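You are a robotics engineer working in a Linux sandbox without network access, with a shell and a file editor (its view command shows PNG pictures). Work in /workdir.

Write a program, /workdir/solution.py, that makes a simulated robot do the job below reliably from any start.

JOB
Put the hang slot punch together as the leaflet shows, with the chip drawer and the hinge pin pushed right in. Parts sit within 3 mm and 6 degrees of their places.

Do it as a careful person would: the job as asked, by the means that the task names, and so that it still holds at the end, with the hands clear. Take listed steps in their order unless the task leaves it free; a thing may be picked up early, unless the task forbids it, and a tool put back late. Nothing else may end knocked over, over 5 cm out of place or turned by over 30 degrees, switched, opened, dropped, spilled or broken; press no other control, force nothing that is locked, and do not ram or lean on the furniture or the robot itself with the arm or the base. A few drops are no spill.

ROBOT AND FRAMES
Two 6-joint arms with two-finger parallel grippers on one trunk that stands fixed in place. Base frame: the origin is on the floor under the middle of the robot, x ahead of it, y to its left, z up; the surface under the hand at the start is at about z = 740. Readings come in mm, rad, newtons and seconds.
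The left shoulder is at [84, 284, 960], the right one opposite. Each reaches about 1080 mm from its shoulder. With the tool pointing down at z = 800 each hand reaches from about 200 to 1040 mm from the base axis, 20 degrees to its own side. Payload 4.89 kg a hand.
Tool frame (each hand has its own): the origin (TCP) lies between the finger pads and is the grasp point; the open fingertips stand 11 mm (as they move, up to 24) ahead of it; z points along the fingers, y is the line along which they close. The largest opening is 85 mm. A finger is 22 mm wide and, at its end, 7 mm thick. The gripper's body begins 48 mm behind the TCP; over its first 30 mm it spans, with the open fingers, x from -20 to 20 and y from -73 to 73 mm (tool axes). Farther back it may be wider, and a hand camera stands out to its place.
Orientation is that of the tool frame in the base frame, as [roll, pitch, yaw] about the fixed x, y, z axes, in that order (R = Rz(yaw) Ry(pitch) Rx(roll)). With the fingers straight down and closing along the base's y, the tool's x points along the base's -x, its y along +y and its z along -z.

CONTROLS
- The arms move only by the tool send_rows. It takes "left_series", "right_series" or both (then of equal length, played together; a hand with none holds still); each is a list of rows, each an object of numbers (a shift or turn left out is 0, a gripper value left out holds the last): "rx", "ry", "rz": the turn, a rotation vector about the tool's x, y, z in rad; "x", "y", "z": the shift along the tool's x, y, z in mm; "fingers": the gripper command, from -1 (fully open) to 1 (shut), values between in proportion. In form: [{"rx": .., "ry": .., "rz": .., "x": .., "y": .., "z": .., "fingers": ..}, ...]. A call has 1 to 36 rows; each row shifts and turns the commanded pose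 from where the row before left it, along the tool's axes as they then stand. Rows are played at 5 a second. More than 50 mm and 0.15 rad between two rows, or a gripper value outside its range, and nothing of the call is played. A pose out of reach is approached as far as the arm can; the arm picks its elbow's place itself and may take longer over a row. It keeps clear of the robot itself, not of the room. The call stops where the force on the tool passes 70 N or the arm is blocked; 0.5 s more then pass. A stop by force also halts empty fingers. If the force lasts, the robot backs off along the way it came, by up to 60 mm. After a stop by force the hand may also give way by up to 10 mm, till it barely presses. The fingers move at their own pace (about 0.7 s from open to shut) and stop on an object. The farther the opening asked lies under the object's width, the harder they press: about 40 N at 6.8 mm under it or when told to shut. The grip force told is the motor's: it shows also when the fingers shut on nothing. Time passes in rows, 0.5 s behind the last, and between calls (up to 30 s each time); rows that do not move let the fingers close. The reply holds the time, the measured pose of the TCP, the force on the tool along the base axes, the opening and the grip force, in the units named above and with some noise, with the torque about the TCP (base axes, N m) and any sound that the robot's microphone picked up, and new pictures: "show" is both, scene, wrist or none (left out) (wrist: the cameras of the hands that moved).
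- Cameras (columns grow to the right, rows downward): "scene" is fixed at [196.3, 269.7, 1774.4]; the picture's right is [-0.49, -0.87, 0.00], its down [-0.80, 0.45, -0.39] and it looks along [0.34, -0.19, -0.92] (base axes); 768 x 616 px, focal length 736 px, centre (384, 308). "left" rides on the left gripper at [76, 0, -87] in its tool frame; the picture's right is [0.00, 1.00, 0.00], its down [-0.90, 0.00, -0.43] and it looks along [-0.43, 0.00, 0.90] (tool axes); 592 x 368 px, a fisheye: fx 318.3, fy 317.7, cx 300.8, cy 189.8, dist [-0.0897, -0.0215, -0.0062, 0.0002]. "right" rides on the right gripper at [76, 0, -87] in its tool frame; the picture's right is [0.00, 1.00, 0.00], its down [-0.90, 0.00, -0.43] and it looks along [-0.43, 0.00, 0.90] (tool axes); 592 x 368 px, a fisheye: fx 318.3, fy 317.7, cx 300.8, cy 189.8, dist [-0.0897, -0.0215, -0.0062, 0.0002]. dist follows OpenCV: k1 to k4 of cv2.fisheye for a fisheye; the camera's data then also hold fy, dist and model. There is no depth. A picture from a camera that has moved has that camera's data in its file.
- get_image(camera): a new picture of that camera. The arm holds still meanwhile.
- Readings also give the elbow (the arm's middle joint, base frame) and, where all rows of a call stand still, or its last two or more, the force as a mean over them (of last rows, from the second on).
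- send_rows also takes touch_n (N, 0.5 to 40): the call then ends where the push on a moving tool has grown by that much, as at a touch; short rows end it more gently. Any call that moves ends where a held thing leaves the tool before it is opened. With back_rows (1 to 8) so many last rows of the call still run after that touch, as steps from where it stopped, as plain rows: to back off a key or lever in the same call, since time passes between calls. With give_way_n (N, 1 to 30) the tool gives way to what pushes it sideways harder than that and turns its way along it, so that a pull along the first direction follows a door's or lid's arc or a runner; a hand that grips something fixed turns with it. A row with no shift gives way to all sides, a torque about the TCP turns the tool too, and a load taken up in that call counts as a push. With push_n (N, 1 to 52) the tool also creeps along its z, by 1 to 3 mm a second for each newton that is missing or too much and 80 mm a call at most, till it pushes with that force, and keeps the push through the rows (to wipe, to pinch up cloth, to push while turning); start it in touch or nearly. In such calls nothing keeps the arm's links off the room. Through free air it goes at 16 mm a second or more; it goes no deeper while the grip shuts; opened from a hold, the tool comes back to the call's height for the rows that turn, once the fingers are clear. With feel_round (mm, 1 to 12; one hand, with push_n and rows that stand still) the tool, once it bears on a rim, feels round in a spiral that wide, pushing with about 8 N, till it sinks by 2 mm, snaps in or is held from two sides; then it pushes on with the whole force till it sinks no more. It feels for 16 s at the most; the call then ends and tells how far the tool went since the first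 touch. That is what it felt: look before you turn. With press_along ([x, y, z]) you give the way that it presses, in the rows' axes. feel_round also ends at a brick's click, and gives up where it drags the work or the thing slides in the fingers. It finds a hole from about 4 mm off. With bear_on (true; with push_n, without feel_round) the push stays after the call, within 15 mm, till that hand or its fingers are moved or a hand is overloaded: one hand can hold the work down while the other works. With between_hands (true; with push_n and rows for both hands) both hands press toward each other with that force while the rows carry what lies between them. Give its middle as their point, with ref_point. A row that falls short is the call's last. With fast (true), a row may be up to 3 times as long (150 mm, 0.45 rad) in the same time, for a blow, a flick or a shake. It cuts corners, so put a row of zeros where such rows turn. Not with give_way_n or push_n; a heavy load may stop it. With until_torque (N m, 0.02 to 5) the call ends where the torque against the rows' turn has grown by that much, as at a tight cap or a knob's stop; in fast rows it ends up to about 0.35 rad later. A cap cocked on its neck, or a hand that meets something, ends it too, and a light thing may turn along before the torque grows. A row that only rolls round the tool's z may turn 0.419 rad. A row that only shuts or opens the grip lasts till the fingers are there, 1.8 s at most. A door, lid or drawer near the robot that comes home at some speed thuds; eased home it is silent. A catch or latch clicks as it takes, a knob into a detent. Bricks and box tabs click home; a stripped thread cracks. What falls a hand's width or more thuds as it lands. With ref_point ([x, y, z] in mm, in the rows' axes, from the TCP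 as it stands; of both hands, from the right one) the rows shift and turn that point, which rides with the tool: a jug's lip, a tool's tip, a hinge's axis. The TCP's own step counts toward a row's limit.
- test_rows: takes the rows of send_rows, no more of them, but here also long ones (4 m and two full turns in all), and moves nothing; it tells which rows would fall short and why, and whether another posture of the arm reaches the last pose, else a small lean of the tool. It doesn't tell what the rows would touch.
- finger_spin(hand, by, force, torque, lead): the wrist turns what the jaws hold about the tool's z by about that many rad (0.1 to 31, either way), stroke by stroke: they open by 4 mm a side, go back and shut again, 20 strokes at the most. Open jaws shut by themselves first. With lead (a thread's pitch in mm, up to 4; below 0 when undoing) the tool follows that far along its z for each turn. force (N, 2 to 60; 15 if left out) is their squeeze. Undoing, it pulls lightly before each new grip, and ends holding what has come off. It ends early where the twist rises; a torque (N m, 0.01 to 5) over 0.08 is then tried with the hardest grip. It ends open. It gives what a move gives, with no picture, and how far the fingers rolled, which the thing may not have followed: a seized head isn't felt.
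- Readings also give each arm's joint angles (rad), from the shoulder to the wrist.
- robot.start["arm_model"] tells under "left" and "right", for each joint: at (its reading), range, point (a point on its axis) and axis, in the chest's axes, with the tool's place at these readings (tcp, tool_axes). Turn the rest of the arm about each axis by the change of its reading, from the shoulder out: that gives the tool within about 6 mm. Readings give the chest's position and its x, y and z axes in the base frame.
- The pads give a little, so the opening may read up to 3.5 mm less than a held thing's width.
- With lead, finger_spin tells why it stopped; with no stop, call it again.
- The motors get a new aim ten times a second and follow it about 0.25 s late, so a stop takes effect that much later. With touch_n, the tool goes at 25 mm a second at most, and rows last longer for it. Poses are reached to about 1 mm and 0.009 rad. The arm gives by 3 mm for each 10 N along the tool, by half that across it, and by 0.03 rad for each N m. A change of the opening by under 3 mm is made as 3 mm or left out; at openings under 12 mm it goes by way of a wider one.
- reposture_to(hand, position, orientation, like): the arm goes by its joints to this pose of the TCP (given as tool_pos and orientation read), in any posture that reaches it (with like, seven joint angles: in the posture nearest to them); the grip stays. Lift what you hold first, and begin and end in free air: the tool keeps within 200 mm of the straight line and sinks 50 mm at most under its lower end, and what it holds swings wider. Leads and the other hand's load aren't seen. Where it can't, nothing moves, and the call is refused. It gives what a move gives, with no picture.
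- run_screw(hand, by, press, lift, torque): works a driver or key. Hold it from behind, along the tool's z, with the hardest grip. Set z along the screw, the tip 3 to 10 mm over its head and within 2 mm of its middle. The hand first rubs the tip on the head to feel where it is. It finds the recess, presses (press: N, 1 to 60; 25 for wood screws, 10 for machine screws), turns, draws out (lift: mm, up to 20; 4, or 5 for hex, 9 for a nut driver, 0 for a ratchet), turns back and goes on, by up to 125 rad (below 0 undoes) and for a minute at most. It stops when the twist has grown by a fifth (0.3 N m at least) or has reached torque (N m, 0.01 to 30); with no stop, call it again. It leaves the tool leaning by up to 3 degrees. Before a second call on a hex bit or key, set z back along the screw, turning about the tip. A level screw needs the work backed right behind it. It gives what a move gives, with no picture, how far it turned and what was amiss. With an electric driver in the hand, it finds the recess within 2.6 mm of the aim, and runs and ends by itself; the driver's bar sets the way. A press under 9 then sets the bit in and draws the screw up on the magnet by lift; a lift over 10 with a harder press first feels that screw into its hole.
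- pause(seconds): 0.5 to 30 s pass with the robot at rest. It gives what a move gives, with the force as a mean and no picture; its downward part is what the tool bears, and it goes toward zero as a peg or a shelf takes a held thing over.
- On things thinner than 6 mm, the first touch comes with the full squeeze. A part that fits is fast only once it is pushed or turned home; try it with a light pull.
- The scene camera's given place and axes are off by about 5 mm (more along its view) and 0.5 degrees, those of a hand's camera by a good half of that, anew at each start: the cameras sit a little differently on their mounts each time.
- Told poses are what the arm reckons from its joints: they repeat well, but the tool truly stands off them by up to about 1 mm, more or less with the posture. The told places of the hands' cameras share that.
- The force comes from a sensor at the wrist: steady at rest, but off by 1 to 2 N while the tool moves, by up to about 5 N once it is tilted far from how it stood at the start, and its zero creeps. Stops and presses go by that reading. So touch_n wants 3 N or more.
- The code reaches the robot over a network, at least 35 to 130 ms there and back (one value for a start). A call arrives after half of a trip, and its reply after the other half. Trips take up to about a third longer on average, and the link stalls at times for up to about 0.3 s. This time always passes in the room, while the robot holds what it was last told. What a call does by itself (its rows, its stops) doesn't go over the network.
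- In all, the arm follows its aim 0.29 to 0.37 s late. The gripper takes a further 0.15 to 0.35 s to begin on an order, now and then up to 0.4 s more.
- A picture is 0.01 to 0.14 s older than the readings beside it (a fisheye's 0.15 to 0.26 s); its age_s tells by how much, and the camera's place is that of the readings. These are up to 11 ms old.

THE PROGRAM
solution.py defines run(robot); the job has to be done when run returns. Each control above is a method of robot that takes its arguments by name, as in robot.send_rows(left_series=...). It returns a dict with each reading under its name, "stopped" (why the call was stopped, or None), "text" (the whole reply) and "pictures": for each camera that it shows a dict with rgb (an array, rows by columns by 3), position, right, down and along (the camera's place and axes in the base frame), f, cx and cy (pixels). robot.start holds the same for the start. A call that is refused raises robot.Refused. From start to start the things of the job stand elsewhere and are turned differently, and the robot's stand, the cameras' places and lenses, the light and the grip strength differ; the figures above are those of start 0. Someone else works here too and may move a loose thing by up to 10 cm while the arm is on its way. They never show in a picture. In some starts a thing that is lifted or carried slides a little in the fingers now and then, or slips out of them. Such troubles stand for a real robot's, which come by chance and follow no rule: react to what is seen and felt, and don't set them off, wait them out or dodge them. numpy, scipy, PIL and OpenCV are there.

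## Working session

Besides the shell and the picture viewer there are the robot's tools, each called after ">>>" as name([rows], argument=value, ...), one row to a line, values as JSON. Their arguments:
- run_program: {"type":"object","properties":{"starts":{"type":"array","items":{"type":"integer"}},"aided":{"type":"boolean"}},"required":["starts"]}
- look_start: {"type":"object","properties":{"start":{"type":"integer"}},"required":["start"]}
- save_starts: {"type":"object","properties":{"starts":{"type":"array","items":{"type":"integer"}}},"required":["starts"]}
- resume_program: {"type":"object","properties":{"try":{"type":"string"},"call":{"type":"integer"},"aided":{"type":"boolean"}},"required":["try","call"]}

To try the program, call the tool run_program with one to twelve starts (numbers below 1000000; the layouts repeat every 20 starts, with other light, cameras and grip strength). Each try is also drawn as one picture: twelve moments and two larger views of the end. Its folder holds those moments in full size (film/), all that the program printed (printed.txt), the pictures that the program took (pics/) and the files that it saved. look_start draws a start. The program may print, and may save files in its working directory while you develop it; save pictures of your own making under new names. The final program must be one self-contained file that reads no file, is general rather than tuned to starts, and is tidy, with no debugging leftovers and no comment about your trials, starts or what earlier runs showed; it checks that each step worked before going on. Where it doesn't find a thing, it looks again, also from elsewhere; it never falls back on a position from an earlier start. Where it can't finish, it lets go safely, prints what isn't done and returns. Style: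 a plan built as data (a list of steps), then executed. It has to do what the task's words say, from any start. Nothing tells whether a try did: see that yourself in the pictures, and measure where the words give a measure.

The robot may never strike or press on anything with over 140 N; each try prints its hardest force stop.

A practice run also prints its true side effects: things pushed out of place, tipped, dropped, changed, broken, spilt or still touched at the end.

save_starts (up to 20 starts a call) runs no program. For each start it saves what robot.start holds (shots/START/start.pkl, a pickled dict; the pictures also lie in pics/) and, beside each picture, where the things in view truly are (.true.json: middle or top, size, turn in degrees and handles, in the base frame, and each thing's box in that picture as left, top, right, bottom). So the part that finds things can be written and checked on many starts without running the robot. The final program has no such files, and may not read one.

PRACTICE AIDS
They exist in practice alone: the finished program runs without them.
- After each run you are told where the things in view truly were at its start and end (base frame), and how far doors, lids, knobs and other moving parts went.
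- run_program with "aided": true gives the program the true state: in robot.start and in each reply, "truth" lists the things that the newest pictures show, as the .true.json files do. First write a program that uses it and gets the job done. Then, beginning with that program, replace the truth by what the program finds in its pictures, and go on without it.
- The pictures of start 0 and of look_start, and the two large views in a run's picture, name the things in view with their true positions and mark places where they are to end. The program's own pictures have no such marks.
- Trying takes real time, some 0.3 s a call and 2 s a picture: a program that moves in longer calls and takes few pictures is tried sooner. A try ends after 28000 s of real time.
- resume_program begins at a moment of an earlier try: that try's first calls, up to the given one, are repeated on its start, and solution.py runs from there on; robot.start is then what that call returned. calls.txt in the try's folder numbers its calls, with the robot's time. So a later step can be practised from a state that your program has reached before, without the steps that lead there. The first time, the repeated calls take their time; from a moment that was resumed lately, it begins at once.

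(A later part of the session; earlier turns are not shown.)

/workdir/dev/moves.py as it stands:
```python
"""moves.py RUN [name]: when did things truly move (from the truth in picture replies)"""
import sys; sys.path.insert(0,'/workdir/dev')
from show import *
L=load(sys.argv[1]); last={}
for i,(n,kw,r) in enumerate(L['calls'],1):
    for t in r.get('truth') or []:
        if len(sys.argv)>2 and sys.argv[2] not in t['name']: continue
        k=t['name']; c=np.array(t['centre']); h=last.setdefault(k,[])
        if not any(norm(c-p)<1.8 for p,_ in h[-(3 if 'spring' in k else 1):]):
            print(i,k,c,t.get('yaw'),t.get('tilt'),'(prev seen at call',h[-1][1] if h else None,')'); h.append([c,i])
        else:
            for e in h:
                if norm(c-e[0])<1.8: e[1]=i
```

View /workdir/runs/013_start94/film.png

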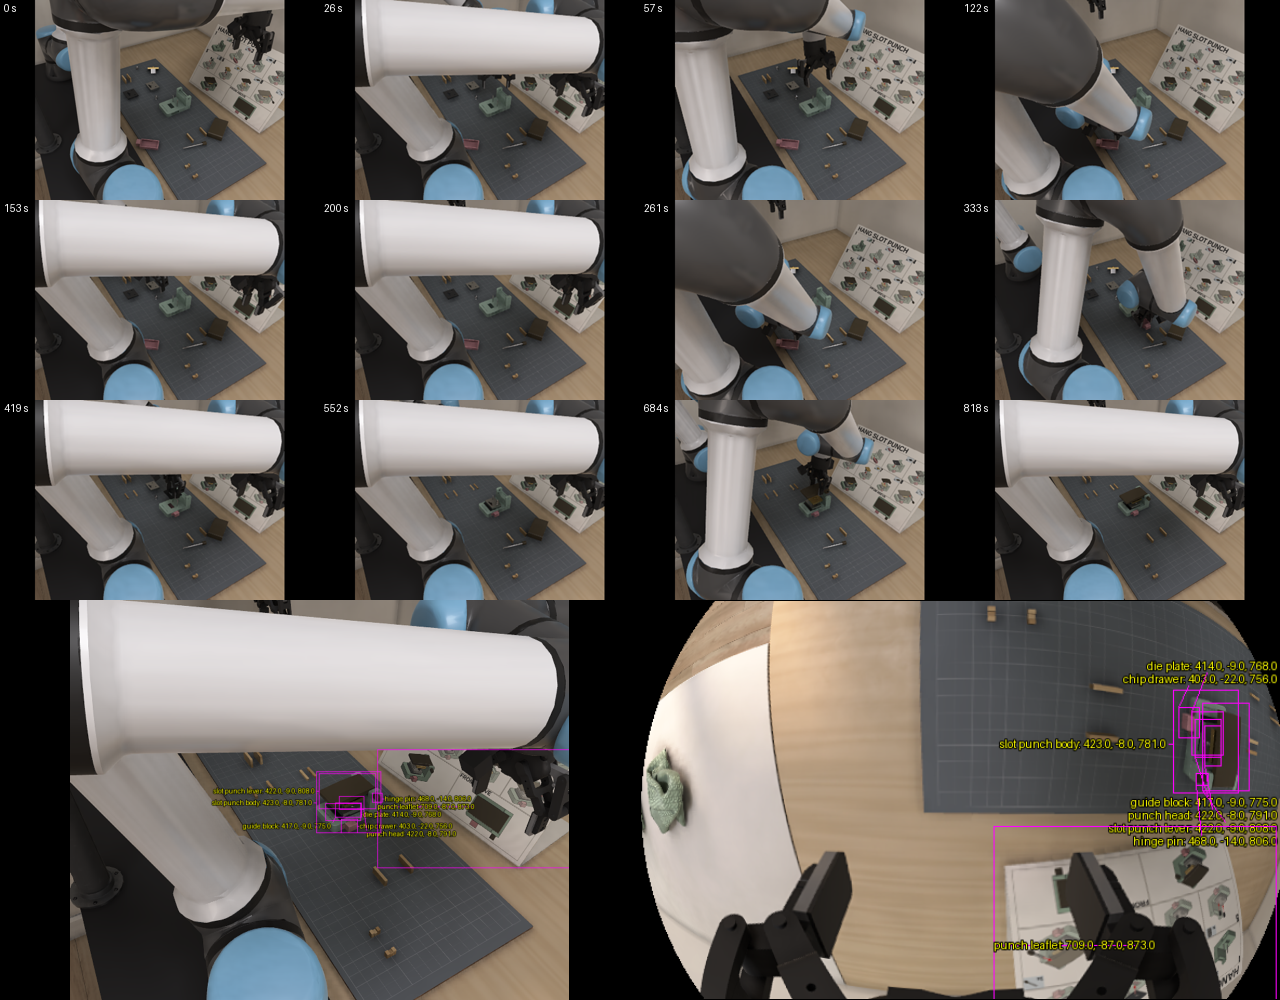

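```bash
cd /workdir && grep -v -E "^\[[0-9]+\]        " runs/013_start88/debug.txt | grep -E "spring|==" | head -40 | cut -c1-220; echo; grep -v -E "^\[[0-9]+\]        " runs/013_start84/debug.txt | sed -n '/== punch head/,$p' | head -60 | cut -c1-200; python3 dev/moves.py 13_84 head | head -20
```

```text
[0] == looking round
[39]     return spring [375.   2. 753.] 0.87 
[39]     return spring [375.   2. 753.] 0.87 taken
[39] == chip drawer
[79] == die plate
[104] == guide block
[129] == return spring
[134] found return spring [372.3   3.  753.1] [0.002 0.001 1.   ] 24 [0.69 0.54] 0.58
[156]   track return spring [0.58 0.41 0.26 0.22 0.16 0.15] [ 1.105 -0.254 -0.148 -0.015 -0.023 -0.006]
[156]   inspect return spring 0.58 [0.16 0.27] [-0.148  1.134  0.028] [0.75 0.59] [473.778  -7.311 745.801   0.001  -0.      0.001]
[156] == return spring
[174]     return spring [455. 173. 753.] 0.43 
[174]     return spring [457. 135. 753.] 0.37 
[174]     return spring [527.  35. 753.] 0.33 
[178] found return spring [459.8 166.9 751.5] [-1.  0. -0.] -16 [0.24 0.26] 0.05
[182] found return spring [460.2 139.3 751.7] [-1. -0.  0.] 3 [0.38 0.28] 0.09
[186] found return spring [515.1  41.3 770.9] [-1. -0. -0.] 179 [0.33 0.84] 0.03
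[191]   track return spring [0.15 0.11] [-0.075  0.414  0.972 -0.014 -0.015  0.   ]
[191] found return spring [477.1  10.1 788.8] [ 0.017 -0.012  1.   ] 0 [0.31 0.32] 0.32
[196]   track return spring [0.07 0.06] [ 0.195  0.866 11.827  0.072 -0.011  0.   ]
[196] found return spring [476.4   9.6 799.2] [0.013 0.072 0.997] 0 [0.47 0.25] 0.24
[200]   track return spring [ 0.13  0.09  0.06  0.04  0.04  0.02 -0.  ] [-0.284 -0.277  0.488  0.024 -0.     0.005]
[200] found return spring [476.7   9.2 787.7] [0.003 0.024 1.   ] 0 [0.4  0.18] 0.3
[205] found return spring [472.8 -57.3 764.7] [-1.  0. -0.] -11 [0.1 0.3] 0.03
[226] found return spring [459.9 172.5 752. ] [-1.  0. -0.] -58 [0.27 0.3 ] 0.09
[230] found return spring [502.9  47.7 751.7] [-1. -0.  0.] 87 [0.33 0.34] 0.06
[234] found return spring [459.6 139.6 751.7] [-1.  0.  0.] 1 [0.28 0.29] 0.07
[239]   track return spring [0.12 0.08] [ 0.136 -0.321  0.187 -0.01  -0.013 -0.   ]
[239] found return spring [477.6   9.1 787.9] [ 0.015 -0.01   1.   ] 0 [0.37 0.25] 0.29
[244]   track return spring [0.07 0.06 0.07] [ 0.232 -1.515  8.561 -0.051 -0.011 -0.003]
[244] found return spring [476.9   8.6 796. ] [ 0.013 -0.049  0.999] 0 [0.26 0.29] 0.24
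[248]   track return spring [0.1  0.08 0.09 0.07 0.1  0.07 0.09] [ 0.293 -1.058 -0.118 -0.047  0.002 -0.002]
[248] found return spring [477.1   8.9 787.2] [ 0.001 -0.048  0.999] 0 [0.29 0.18] 0.27
[253] found return spring [472.4 -52.5 764.8] [-1.  0. -0.] -10 [0.35 0.28] 0.07
[253] return spring: the return spring is not to be seen
[253] == return spring
[274] found return spring [264.4 156.9 753.2] [ 0.001 -0.     1.   ] 12 [0.66 0.55] 0.47
[279] found return spring [427.5  11.6 770.8] [-1.  0.  0.] 93 [0.38 0.35] 0.06
[283] found return spring [578.2 116.7 775.6] [-1. -0. -0.] -147 [0.15 0.25] 0.05
[288]   track return spring [0.13 0.12] [-0.08  -0.205 -0.348 -0.003  0.011 -0.   ]

[189] == punch head
[194] found punch head [375.3 280.2 753.2] [-0.545  0.01   0.838] -145 [0.72 0.77] 0.73
[194]    grasp cost 37.6
[197] pick left [365.2 273.8 771.1] [ 0.02 -0.04  0.  ] -146 (3, 0, 4) 71 moved [-0.   0.2 -0. ] [0.71 0.77 0.78]
[203] grip 56.8 23.7 [-0.2 -0.4  0. ] [ 0.216  0.     0.665 -0.     0.    -0.   ]
[208]   measure [0.65 0.72] slip [ 0.784  0.197 -0.505 -0.004  0.004 -0.004] body [0.84 0.65] [527.019  -6.994 745.954   0.002   0.      0.01 ]
[211]   off [ 0.562  0.577 -7.644 -0.001 -0.002  0.   ] left [-0.044 -0.607 -0.855  0.001  0.002 -0.   ]
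[212]   gap 3.8 force [-1.2  0.  -0.9] [-0.2 -0.4  0.5] free
[213]   gap 0.0 force [-0.1 -0.1 -0.9] [ 0.5 -0.3  0.5] STOP
[218]   track punch head [0.71 0.2  0.28] [ 0.274  0.152 -0.414  0.001 -0.013 -0.001]
[218]   inspect punch head 0.71 [0.3 0.4] [-0.414  0.313  0.013] [0.72 0.66] [527.062  -6.991 745.909   0.      0.      0.01 ]
[218] == slot punch lever
[223] found slot punch lever [ 313.3 -168.9  753.2] [ 0.144 -0.002  0.99 ] 96 [0.67 0.58] 0.6
[223]    grasp cost 4.1
[225] pick right [ 313.1 -165.7  772.2] [0.13 0.01 0.  ] 96 (-40, 0, 8) 70 moved [ 0.1  0.2 -0.1] [0.65 0.58 0.71]
[230] grip 56.1 23.4 [ 0.3 -0.1  0.3] [-0.342 -0.     0.358  0.    -0.007  0.   ]
[235]   measure [0.71 0.82] slip [-0.171 -0.888 -0.017 -0.001 -0.004 -0.002] body [0.77 0.58] [526.542  -8.109 746.004  -0.001   0.001   0.002]
[236]   off [-0.877  0.135 -6.749  0.004 -0.003 -0.015] left [ 0.199 -0.249 -0.854 -0.004  0.003  0.006]
[237]   gap 19.6 force [0.  0.4 0.5] [ 0.2 -0.8  0.8] STOP
[240]   measure [0.72 0.81] slip [ 0.227  0.005  0.352  0.002 -0.004 -0.   ] body [0.59 0.57] [526.397  -8.096 745.943  -0.001   0.      0.002]
[242]   off [-0.334  0.31   0.024  0.011  0.007 -0.004] left [ 0.335 -0.308 -0.118 -0.011 -0.007  0.004]
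[243]   gap 19.1 force [0.9 0.5 1.1] [ 0.6 -0.5  0.9] STOP
[246]   measure [0.72 0.82] slip [-0.465 -0.138 -0.088  0.001  0.     0.   ] body [0.76 0.57] [527.037  -7.967 745.992  -0.     -0.001   0.01 ]
[249]   off [-0.332  1.829 -0.268  0.014  0.012  0.006] left [ 0.429  0.519 -0.042 -0.015 -0.011  0.003]
[250]   gap 20.0 force [0.9 0.8 5.1] [ 0.1 -0.5  0.3] free
[251]   gap 3.4 force [0.2 0.2 1.5] [ 0.3 -0.4  0.7] STOP
[254]   measure [0.62 0.5 ] slip [ 1.106  0.252 -2.174  0.002 -0.306 -0.009] body [0.79 0.54] [526.37   -8.647 745.667  -0.      0.     -0.005]
[257]   off [ -3.861  -3.7   -14.006   0.015   0.319  -0.029] left [ 0.671 -0.438 -0.484 -0.017 -0.014  0.006]
[260]   measure [0.8  0.73] slip [ 0.99  -0.286 -1.638 -0.011 -0.068  0.005] body [0.14 0.61] [526.898  -8.706 745.924  -0.001   0.     -0.   ]
[263]   off [ 0.183  0.986 -3.64   0.006  0.082  0.003] left [-0.173  0.229 -0.809 -0.016 -0.01   0.005]
[265]   measure [0.77 0.77] slip [-0.6   -0.053  0.38  -0.001  0.002 -0.002] body [0.16 0.6 ] [526.028  -6.638 746.801  -0.001   0.      0.009]
[267]   off [-1.231  2.169  2.186  0.015  0.008  0.002] left [ 0.165  0.403 -0.842 -0.015 -0.008 -0.002]
[268]   gap 19.1 force [-1.4  0.8  3.7] [-0.1 -1.   0.7] free
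[269]   gap 2.5 force [0.1 0.3 0.6] [-0.2 -0.8  0.8] STOP
[272]   measure [0.47 0.37] slip [-1.256  0.218  2.962 -0.001 -0.237 -0.   ] body [0.13 0.64] [526.927  -6.471 745.729  -0.     -0.      0.013]
[274]   off [-2.513  0.643 -8.005  0.009  0.256  0.003] left [ 0.279 -0.468  0.971 -0.013 -0.02  -0.001]
[277]   measure [0.82 0.8 ] slip [ 1.233  0.344 -6.879 -0.004 -0.147 -0.001] body [0.1  0.64] [527.393  -7.759 745.981  -0.      0.      0.01 ]
[280]   off [ -1.326  -1.466 -13.537   0.009   0.168  -0.005] left [ 0.175 -0.376  0.308 -0.013 -0.023 -0.001]
[283]   measure [0.81 0.76] slip [-0.182 -0.369  0.291  0.003  0.003  0.001] body [0.   0.67] [527.458  -7.752 745.949  -0.     -0.      0.011]
[284]   off [-0.3    0.855  0.075  0.016  0.02   0.003] left [ 0.206 -0.156  0.545 -0.016 -0.02  -0.003]
[285]   gap 15.4 force [-0.3  0.6  0.9] [ 0.1 -1.2  0.6] free
[286]   gap 12.6 force [-0.8  0.1 -3.4] [ 0.3 -1.5  0.7] STOP
[289]   measure [0.79 0.81] slip [-0.265  0.251  0.246  0.001  0.005  0.   ] body [0.   0.66] [527.553  -7.397 746.087  -0.     -0.      0.01 ]
[291]   off [-2.552  0.931 -0.802  0.01   0.015 -0.003] left [ 0.552  0.104  0.951 -0.01  -0.015  0.003]
[292]   gap 16.1 force [-0.7  0.8 -3. ] [ 0.3 -1.3  0.6] free
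[293]   gap 10.1 force [-0.9  1.1 -4.1] [-0.3 -1.2  0.7] STOP
[294] slot punch lever: the slot punch lever does not go in
[295] set down slot punch lever [ 392.38213182 -186.6066044   745.35805187] 5.7
[300] == slot punch lever
[304]    likely [([392.0, -187.0, 773.0], 0.54), ([341.0, -173.0, 754.0], 0.49)]
[308] found slot punch lever [ 391.9 -187.4  773.7] [-0.297  0.01   0.955] 0 [0.75 0.65] 0.65
[308]    grasp cost 2.3
[310] pick right [ 401.9 -187.3  789.8] [0.01 0.2  0.  ] -1 (-40, 0, 8) 70 moved [ 0.4  0.3 -0.2] [0.76 0.64 0.62]
[316] grip 56.1 23.6 [0.1 0.1 0. ] [-0.077 -0.     0.101 -0.     0.004 -0.   ]
[317]    !! heard: thud
[317]    !! stopped in row 11 (right hand): the held thing left the tool; the commanded pose is now the measured one
[317] slot punch lever: the right arm was stopped: stopped in row 11 (right hand): the held thing left the tool; the commanded pose is now the measured one
[319] == slot punch lever
[323]    likely [([466.0, -88.0, 753.0], 0.76), ([530.0, 188.0, 753.0], 0.08)]
[327] found slot punch lever [465.3 -88.5 753.4] [0.13  0.013 0.991] -3 [0.68 0.68] 0.68
1 punch head [375. 280. 754.] 124.0 33 (prev seen at call None )
204 punch head [526.  -8. 835.] -90.0 0 (prev seen at call 203 )
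205 punch head [525.  -8. 810.] -90.0 0 (prev seen at call 204 )
209 punch head [527.  -7. 802.] -90.0 0 (prev seen at call 208 )
212 punch head [526.  -7. 795.] -90.0 0 (prev seen at call 211 )
213 punch head [526.  -7. 791.] -90.0 0 (prev seen at call 212 )
270 punch head [531.  -7. 798.] -90.0 0 (prev seen at call 269 )
286 punch head [527.  -8. 799.] -90.0 23 (prev seen at call 285 )
287 punch head [526.  -8. 812.] -90.0 23 (prev seen at call 286 )
290 punch head [524.  -8. 812.] -90.0 23 (prev seen at call 289 )
292 punch head [525.  -8. 803.] -90.0 23 (prev seen at call 291 )
293 punch head [525.  -7. 797.] -90.0 23 (prev seen at call 292 )
294 punch head [522.  -8. 812.] -91.0 24 (prev seen at call 293 )
296 punch head [ 394. -187.  769.] -91.0 10 (prev seen at call 295 )
297 punch head [ 392. -188.  754.] -92.0 33 (prev seen at call 296 )
```

```bash
cd /workdir && wc -l src/*.py solution.py && ls
```

```text
    90 src/p1_geometry.py
   262 src/p2_shapes.py
   331 src/p3_vision.py
   168 src/p4_arm.py
   132 src/p5_parts.py
   122 src/p6_bench.py
   335 src/p7_search.py
   421 src/p8_skills.py
    79 src/p9_plan.py
  2016 solution.py
  3956 total
dev
pics
runs
shots
solution.py
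src
src_old1
src_old2
src_old3
start0
tmp
```

```bash
cd /workdir && cat src/p1*.py src/p4*.py src/p5*.py
```

```text
"""Assembles the hang slot punch in the leaflet's order.

Every part has an edge model. Colour says roughly where a part lies, and fitting its edges in the
hand cameras' pictures says exactly where. A held part is measured against the body just before it
goes in, goes in under a force guard, and is looked at again once the fingers have let go.
Lengths are in mm, angles in degrees unless a name says otherwise, poses are 4x4 matrices.
"""
import itertools
import math
from contextlib import suppress
from dataclasses import dataclass, replace
from functools import cached_property, lru_cache

import cv2
import numpy as np
from scipy.spatial import ConvexHull
from scipy.spatial.transform import Rotation

# ---------------------------------------------------------------------------------- geometry

X, Y, Z = np.eye(3)
norm = np.linalg.norm


def cross(a, b):
    return a[..., (1, 2, 0)] * b[..., (2, 0, 1)] - a[..., (2, 0, 1)] * b[..., (1, 2, 0)]


def pose(R=None, p=(0, 0, 0)):
    T = np.eye(4)
    if R is not None:
        T[:3, :3] = R
    T[:3, 3] = p
    return T


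def shift(p):
    return pose(None, p)


def turn(axis, degrees):
    return pose(cv2.Rodrigues(np.asarray(axis, float) * math.radians(degrees))[0])


def inv(T):
    return pose(T[:3, :3].T, -T[:3, :3].T @ T[:3, 3])


def apply(T, points):
    return np.asarray(points, float) @ T[:3, :3].T + T[:3, 3]


def from_twist(v):
    return pose(cv2.Rodrigues(np.array(v[3:], float))[0], v[:3])


def to_twist(T):
    return np.r_[T[:3, 3], Rotation.from_matrix(T[:3, :3]).as_rotvec()]


def apart(A, B, arm):
    """How far two poses are apart, a turn counting as the way it moves a point at `arm`."""
    return norm(to_twist(inv(A) @ B) * (1, 1, 1, arm, arm, arm))


def angle(a, b):
    return math.degrees(math.atan2(norm(cross(a, b)), np.dot(a, b)))


def swing(a, b):
    """The least turn that takes direction a to direction b."""
    axis = cross(a, b)
    if norm(axis) < 1e-9:
        axis = cross(a, np.array([0.36, 0.48, 0.8]))
    return turn(axis / norm(axis), angle(a, b))


def heading(T):
    return math.degrees(math.atan2(T[1, 0], T[0, 0]))


def placed(R, point, at):
    """The pose with the turn of R that brings its own `point` to `at`."""
    return pose(R[:3, :3], np.asarray(at, float) - R[:3, :3] @ np.asarray(point, float))


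class Trouble(Exception):
    """A step did not work out; it may be tried again."""


# -------------------------------------------------------------------------------------- arms

DOWN = pose(np.diag([-1.0, 1.0, -1.0]))
WIDEST = 85.0
LINK_RADII = (85, 85, 75, 62)       # round the elbow and the three wrist joints


def lean_and_yaw(T):
    """Splits a tool pose into its lean from straight down (a rotation vector) and its yaw."""
    lean = swing(-Z, T[:3, 2])
    return to_twist(lean)[3:], heading(inv(lean) @ T @ DOWN)


def glide(A, B, pace, extra_yaw=0):
    """Evenly spaced tool poses from A (left out) to B."""
    (lean_a, yaw_a), (lean_b, yaw_b) = lean_and_yaw(A), lean_and_yaw(B)
    yaw = (yaw_b - yaw_a + 180) % 360 - 180 + extra_yaw
    n = max(1, math.ceil(max(norm(B[:3, 3] - A[:3, 3]) / pace,
                             (math.radians(abs(yaw)) + norm(lean_b - lean_a)) / 0.13)))
    return [from_twist(np.r_[A[:3, 3] + s * (B[:3, 3] - A[:3, 3]), lean_a + s * (lean_b - lean_a)])
            @ turn(Z, yaw_a + s * yaw) @ DOWN for s in np.arange(1, n + 1) / n]


class Arm:
    """One arm with its gripper and camera, driven by absolute tool poses."""

    def __init__(self, robot, readings, name):
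        self.robot, self.readings, self.name = robot, readings, name
        self.side = 1 if name == 'left' else -1
        model = robot.start['arm_model'][name]
        chest = pose(np.array(readings['chest axes']).T, readings['chest position'])
        self.moving = [i for i, (low, high) in enumerate(model['range']) if high > low]
        self.zero, self.limits = np.array(model['at'])[self.moving], np.array(model['range'])[self.moving]
        self.pivots = apply(chest, model['point'])[self.moving]
        self.axes = np.array(model['axis'])[self.moving] @ chest[:3, :3].T
        self.home = self.aim = self.tool
        self.hand, self.mount = Frame(self.tool), Frame(np.eye(4))

    @property
    def tool(self):
        R = Rotation.from_euler('xyz', self.readings[self.name + '_orientation']).as_matrix()
        return pose(R, self.readings[self.name + '_tool_pos'])

    @property
    def opening(self):
        return self.readings[self.name + '_grip_width']

    @property
    def force(self):
        return np.array(self.readings[self.name + '_wrist_force'])

    @property
    def gripper(self):
        return Frame(self.tool, shape=gripper_shape(round(self.opening)))

    def chain(self, joints):
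        """The joints' pivots and axes, and the tool's pose, at these joint angles."""
        M, pivots, axes = np.eye(4), [], []
        for pivot, axis, q in zip(self.pivots, self.axes, joints - self.zero):
            pivots.append(apply(M, pivot))
            axes.append(M[:3, :3] @ axis)
            M = M @ placed(turn(axis, math.degrees(q)), pivot, pivot)
        return np.array(pivots), np.array(axes), M @ self.home

    def solve(self, T, joints):
        """Joint angles near `joints` that give tool pose T, or None."""
        for _ in range(25):
            pivots, axes, M = self.chain(joints)
            error = np.r_[(T[:3, 3] - M[:3, 3]) / 300, to_twist(T @ inv(M))[3:]]
            if norm(error) < 0.005:
                return joints
            J = np.c_[cross(axes, M[:3, 3] - pivots) / 300, axes].T
            step = J.T @ np.linalg.solve(J @ J.T + 1e-4 * np.eye(6), error)
            joints = joints + step / max(1, abs(step).max() / 0.5)
        return None

    def within(self, joints, margin):
        return joints is not None and bool(
            ((joints > self.limits[:, 0] + margin) & (joints < self.limits[:, 1] - margin)).all())

    def reaches(self, T, room):
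        """Whether the arm gets to T in its usual posture, with play in every joint and its links off the room."""
        joints = self.solve(T, self.zero)
        if joints is None:
            return False
        joints = np.r_[joints[:-1], (joints[-1] + math.pi) % math.tau - math.pi]
        return (self.within(joints, np.array([0.1, 0.1, 0.2, 0.1, 0.1, 0.12])) and abs(math.sin(joints[4])) > 0.3
                and (room.distances(self.chain(joints)[0][2:]) > LINK_RADII).all())

    def route(self, targets, pace):
        """Poses through the targets, each time turning the way that the wrist allows."""
        poses, joints = [self.aim], np.array(self.readings[self.name + '_joint angles'])[self.moving]
        for target in targets:
            for extra_yaw in (0, 360, -360):
                leg, q = glide(poses[-1], target, pace, extra_yaw), joints
                for T in glide(poses[-1], target, 60, extra_yaw):
                    q = self.solve(T, q)
                    if not self.within(q, 0.02):
                        break
                else:
                    poses, joints = poses + leg, q
                    break
            else:
                raise Trouble(f'the {self.name} arm cannot get there')
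        return poses

    def send(self, rows, **options):
        try:
            reply = self.robot.send_rows(**{self.name + '_series': rows}, **options)
        except self.robot.Refused as refusal:
            raise Trouble(f'a move was refused: {refusal}') from None
        self.readings.update(reply)
        self.hand.T = self.tool
        return reply['stopped']

    def move(self, *targets, pace=40.0, opening=None, **options):
        """Moves through the targets. False if a touch or anything else ended it early."""
        poses = self.route(targets, pace)
        poses.append(poses[-1])
        for first in range(0, len(poses) - 1, 36):
            leg = poses[first:first + 37]
            rows = [dict(zip(('x', 'y', 'z', 'rx', 'ry', 'rz'), to_twist(inv(a) @ b).tolist()))
                    for a, b in zip(leg, leg[1:])]
            if opening is not None:
                rows[0]['fingers'] = 1 - 2 * min(opening, WIDEST) / WIDEST
            stopped = self.send(rows, **options)
            if stopped:
                self.aim = self.nearest_on(leg)
                return False
            self.aim = leg[-1]
        return True

    def nearest_on(self, poses):
        """Where on a path the arm stands, or its own pose if it has left the path."""
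        at, best = self.tool[:3, 3], (2.0, self.tool)
        for A, B in zip(poses, poses[1:]):
            step = B[:3, 3] - A[:3, 3]
            s = np.clip((at - A[:3, 3]) @ step / (step @ step + 1e-9), 0, 1)
            T = A @ from_twist(s * to_twist(inv(A) @ B))
            best = min(best, (apart(T, self.tool, 60), T), key=lambda c: c[0])
        return best[1]

    def go(self, *targets, **options):
        """A move through free air, which has to arrive."""
        for _ in range(3):
            if not self.move(*targets, **options):
                raise Trouble(f'the {self.name} arm was stopped: {self.readings["stopped"]}')
            if apart(self.aim, self.tool, 100) < 3:
                return
            if norm(self.force) > 9:
                raise Trouble(f'the {self.name} hand has met something')
            self.aim, targets = self.tool, targets[-1:]
        raise Trouble(f'the {self.name} arm falls short')

    def settle(self, target, point, across=np.zeros(3)):
        """Works the joints' play out, so that `point` (tool frame) is true across the given direction."""
        self.go(target)
        for tolerance in (0.4, 0.6):
            miss = apply(target, point) - apply(self.tool, point)
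            miss -= across * (miss @ across)
            if norm(miss) < tolerance:
                break
            self.move(shift(0.8 * miss) @ self.aim)

    def grip(self, opening):
        self.send([dict(fingers=1 - 2 * min(opening, WIDEST) / WIDEST)])


# ------------------------------------------------------------------------------------- parts

LEVEL = np.eye(4)


@dataclass(frozen=True, eq=False)
class Hold:
    """Where the fingers take a part: they close along `across` and reach `depth` past `point`."""
    point: tuple
    across: np.ndarray
    width: float
    depth: float
    cost: float = 0.0


@dataclass(frozen=True, eq=False)
class Stance:
    """A way for a part to lie, and the turns in which to look for it so."""
    pose: np.ndarray
    unusual: bool = False
    yaws: range = range(0, 360, 10)


def usual(*turns):
    return tuple(Stance(turn(axis, degrees)) for axis, degrees in turns)


def tumbled(*turns):
    return tuple(Stance(turn(axis, degrees), True) for axis, degrees in turns)


@dataclass(frozen=True, eq=False)
class Kind:
    name: str
    shape: Shape
    stances: tuple                  # the ways it may lie, the best one to be picked up from first
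    holds: tuple = ()
    tint: tuple = (0, 0)            # red and blue over green, against the mat; None for bare wire
    sparkle: float = 0.0            # the least that it sparkles in a close view, if it is bare metal
    twins: tuple = (LEVEL,)         # moves that bring it onto itself
    slack: tuple = (20, 20, 20, 0.3, 0.3, 0.3)      # how freely a fit may move it where it lies (base axes)
    slip: tuple = (4, 0.7, 4, 0.01, 0.15, 0.01)     # and in the fingers (tool axes); None if they hide it

    @property
    def slight(self):
        """Whether it is so small or thin that any clutter may look like it."""
        return self.sparkle > 0

    @cached_property
    def grips(self):
        """Every hold with every tool pose, in the part's frame, that takes it there."""
        grips = []
        for hold, flip, lean in itertools.product(self.holds, (1, -1), range(0, 360, 6)):
            y, z = flip * hold.across, apply(turn(hold.across, lean) @ swing(Y, hold.across), -Z)
            grips.append((hold, pose(np.transpose([cross(y, z), y, z]), hold.point + z * (hold.depth - fingertip(hold.width)))))
        return grips


BODY = Kind('slot punch body', body_shape(), usual((Y, 0)))
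DRAWER = Kind(
    'chip drawer', drawer_shape(), usual((Y, 0)) + tumbled((Y, 180), (Y, 90), (Y, -90), (X, 15), (X, -15)),
    (Hold((0, -81, 9), X, 21.8, 6.5), Hold((0, -55, 6), X, 37, 3.5, 30), Hold((0, -35, 6), X, 37, 3.5, 45),
     Hold((0, -78, 9), Z, 15.4, 8, 45)), (0.17, 0))
DIE = Kind(
    'die plate', plate_shape(-40, 3.8), usual((Y, 0)) + tumbled((Y, 22), (Y, -22), (X, 22), (X, -22)),
    (Hold((-13, 0, 2), Y, 57, 3.5), Hold((-24, 0, 2), Y, 57, 3.5, 15), Hold((-2, 0, 2), Y, 57, 3.5, 15),
     Hold((-13, 0, 2), X, 54, 3.5, 45)), (0.015, 0))
GUIDE = Kind(
    'guide block', plate_shape(-32.1, 9.9, step=2),
    usual((Y, 0)) + tumbled((Y, 180), (Y, 90), (Y, -90), (X, 90), (X, -90), (Y, 22), (Y, -22), (X, 22), (X, -22)),
    (Hold((-9, 0, 5), Y, 57, 3.5), Hold((-19, 0, 5), Y, 57, 3.5, 15), Hold((1, 0, 5), Y, 57, 3.5, 15),
     Hold((-9, 0, 6), X, 46.1, 3.5, 45)), (0.03, -0.03))
SPRING = Kind(
    'return spring', spring_shape(), (Stance(LEVEL, yaws=range(1)), Stance(turn(Y, 90), yaws=range(0, 180, 15))),
    (Hold((0, 0, 9), Y, 11.6, 4.5),), None, 0.024,
    tuple(placed(turn(Z, spin) @ turn(Y, over), 7.8 * Z, 7.8 * Z) for spin in range(0, 360, 15) for over in (0, 180)),
    slack=(20, 20, 0.5, 0.002, 0.002, 0.3), slip=None)
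HEAD = Kind(
    'punch head', head_shape(), usual((Y, 33), (Y, 0)) + tumbled((Y, 170), (Y, -84), (X, 65), (X, -65)),
    (Hold((-7, 0, 4), Y, 57, 6), Hold((-16, 0, 4), Y, 57, 6, 12), Hold((3, 0, 4), Y, 57, 6, 12),
     Hold((-4, 0, 4), X, 48.5, 6, 45)), (0.12, -0.25))
LEVER = Kind(
    'slot punch lever', lever_shape(), usual((Y, -8)) + tumbled((Y, 180), (X, 90), (X, -90), (Y, 14), (Y, -30)),
    (Hold((-40, 0, 8), Y, 56, 6.5), Hold((-28, 0, 8), Y, 56, 6.5, 10), Hold((-55, 0, 8), Y, 56, 6.5, 10),
     Hold((-70, 0, 8), Y, 56, 6.5, 30), Hold((-42, 0, 9), Z, 11.7, 0.5, 45)), (0.07, -0.12))
PIN = Kind(
    'hinge pin', pin_shape(), (Stance(turn(X, -3), yaws=range(0, 360, 4)),) + tumbled((X, 14), (X, -20)),
    (Hold((0, -10, 0), X, 13.6, 5), Hold((0, -16, 0), X, 13.6, 5, 12), Hold((0, 14, 0), X, 4.8, 3, 45)),
    (0.05, -0.05), 0.01, tuple(turn(Y, spin) for spin in range(0, 360, 8)))

BODY_SLACK = (10, 10, 0.7, 0.003, 0.003, 0.2)


class Part(Frame):
    """A part and what is known of its pose.

    `track` holds its poses on the way into the body, the seat first, each with the play that it has there."""

    def __init__(self, kind, track=()):
        super().__init__(None, shape=kind.shape)
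        self.kind, self.name, self.track = kind, kind.name, track
        self.stances = [stance for stance in kind.stances if not stance.unusual]
        self.last_seen, self.not_at, self.looks, self.fitted = None, [], 0, False

    def put(self, T, slack=None, parent=None):
        self.T, self.prior, self.slack, self.parent = T, T, slack, parent

    def lay(self, T, slack=None):
        """Puts it at T in the world, on a frame in its middle that has the base's axes."""
        middle = shift(apply(T, self.shape.centre))
        self.put(inv(middle) @ T, None, Frame(middle, slack))
        self.fitted = False

    def lose(self, near):
        """It may have fallen, so it may lie any way up."""
        self.put(None)
        self.last_seen, self.not_at, self.stances, self.fitted = near, [], self.kind.stances, False

    def like(self, T):
        """Its pose, or that twin of it which is nearest to T."""
        return min((self.world @ twin for twin in self.kind.twins), key=lambda own: apart(own, T, 30))


@dataclass(frozen=True, eq=False)
class Grasp:
    arm: Arm
    pick: np.ndarray            # the tool's pose in the world
    in_hand: np.ndarray         # the part's pose in the tool frame
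    hold: Hold
    opening: float
```

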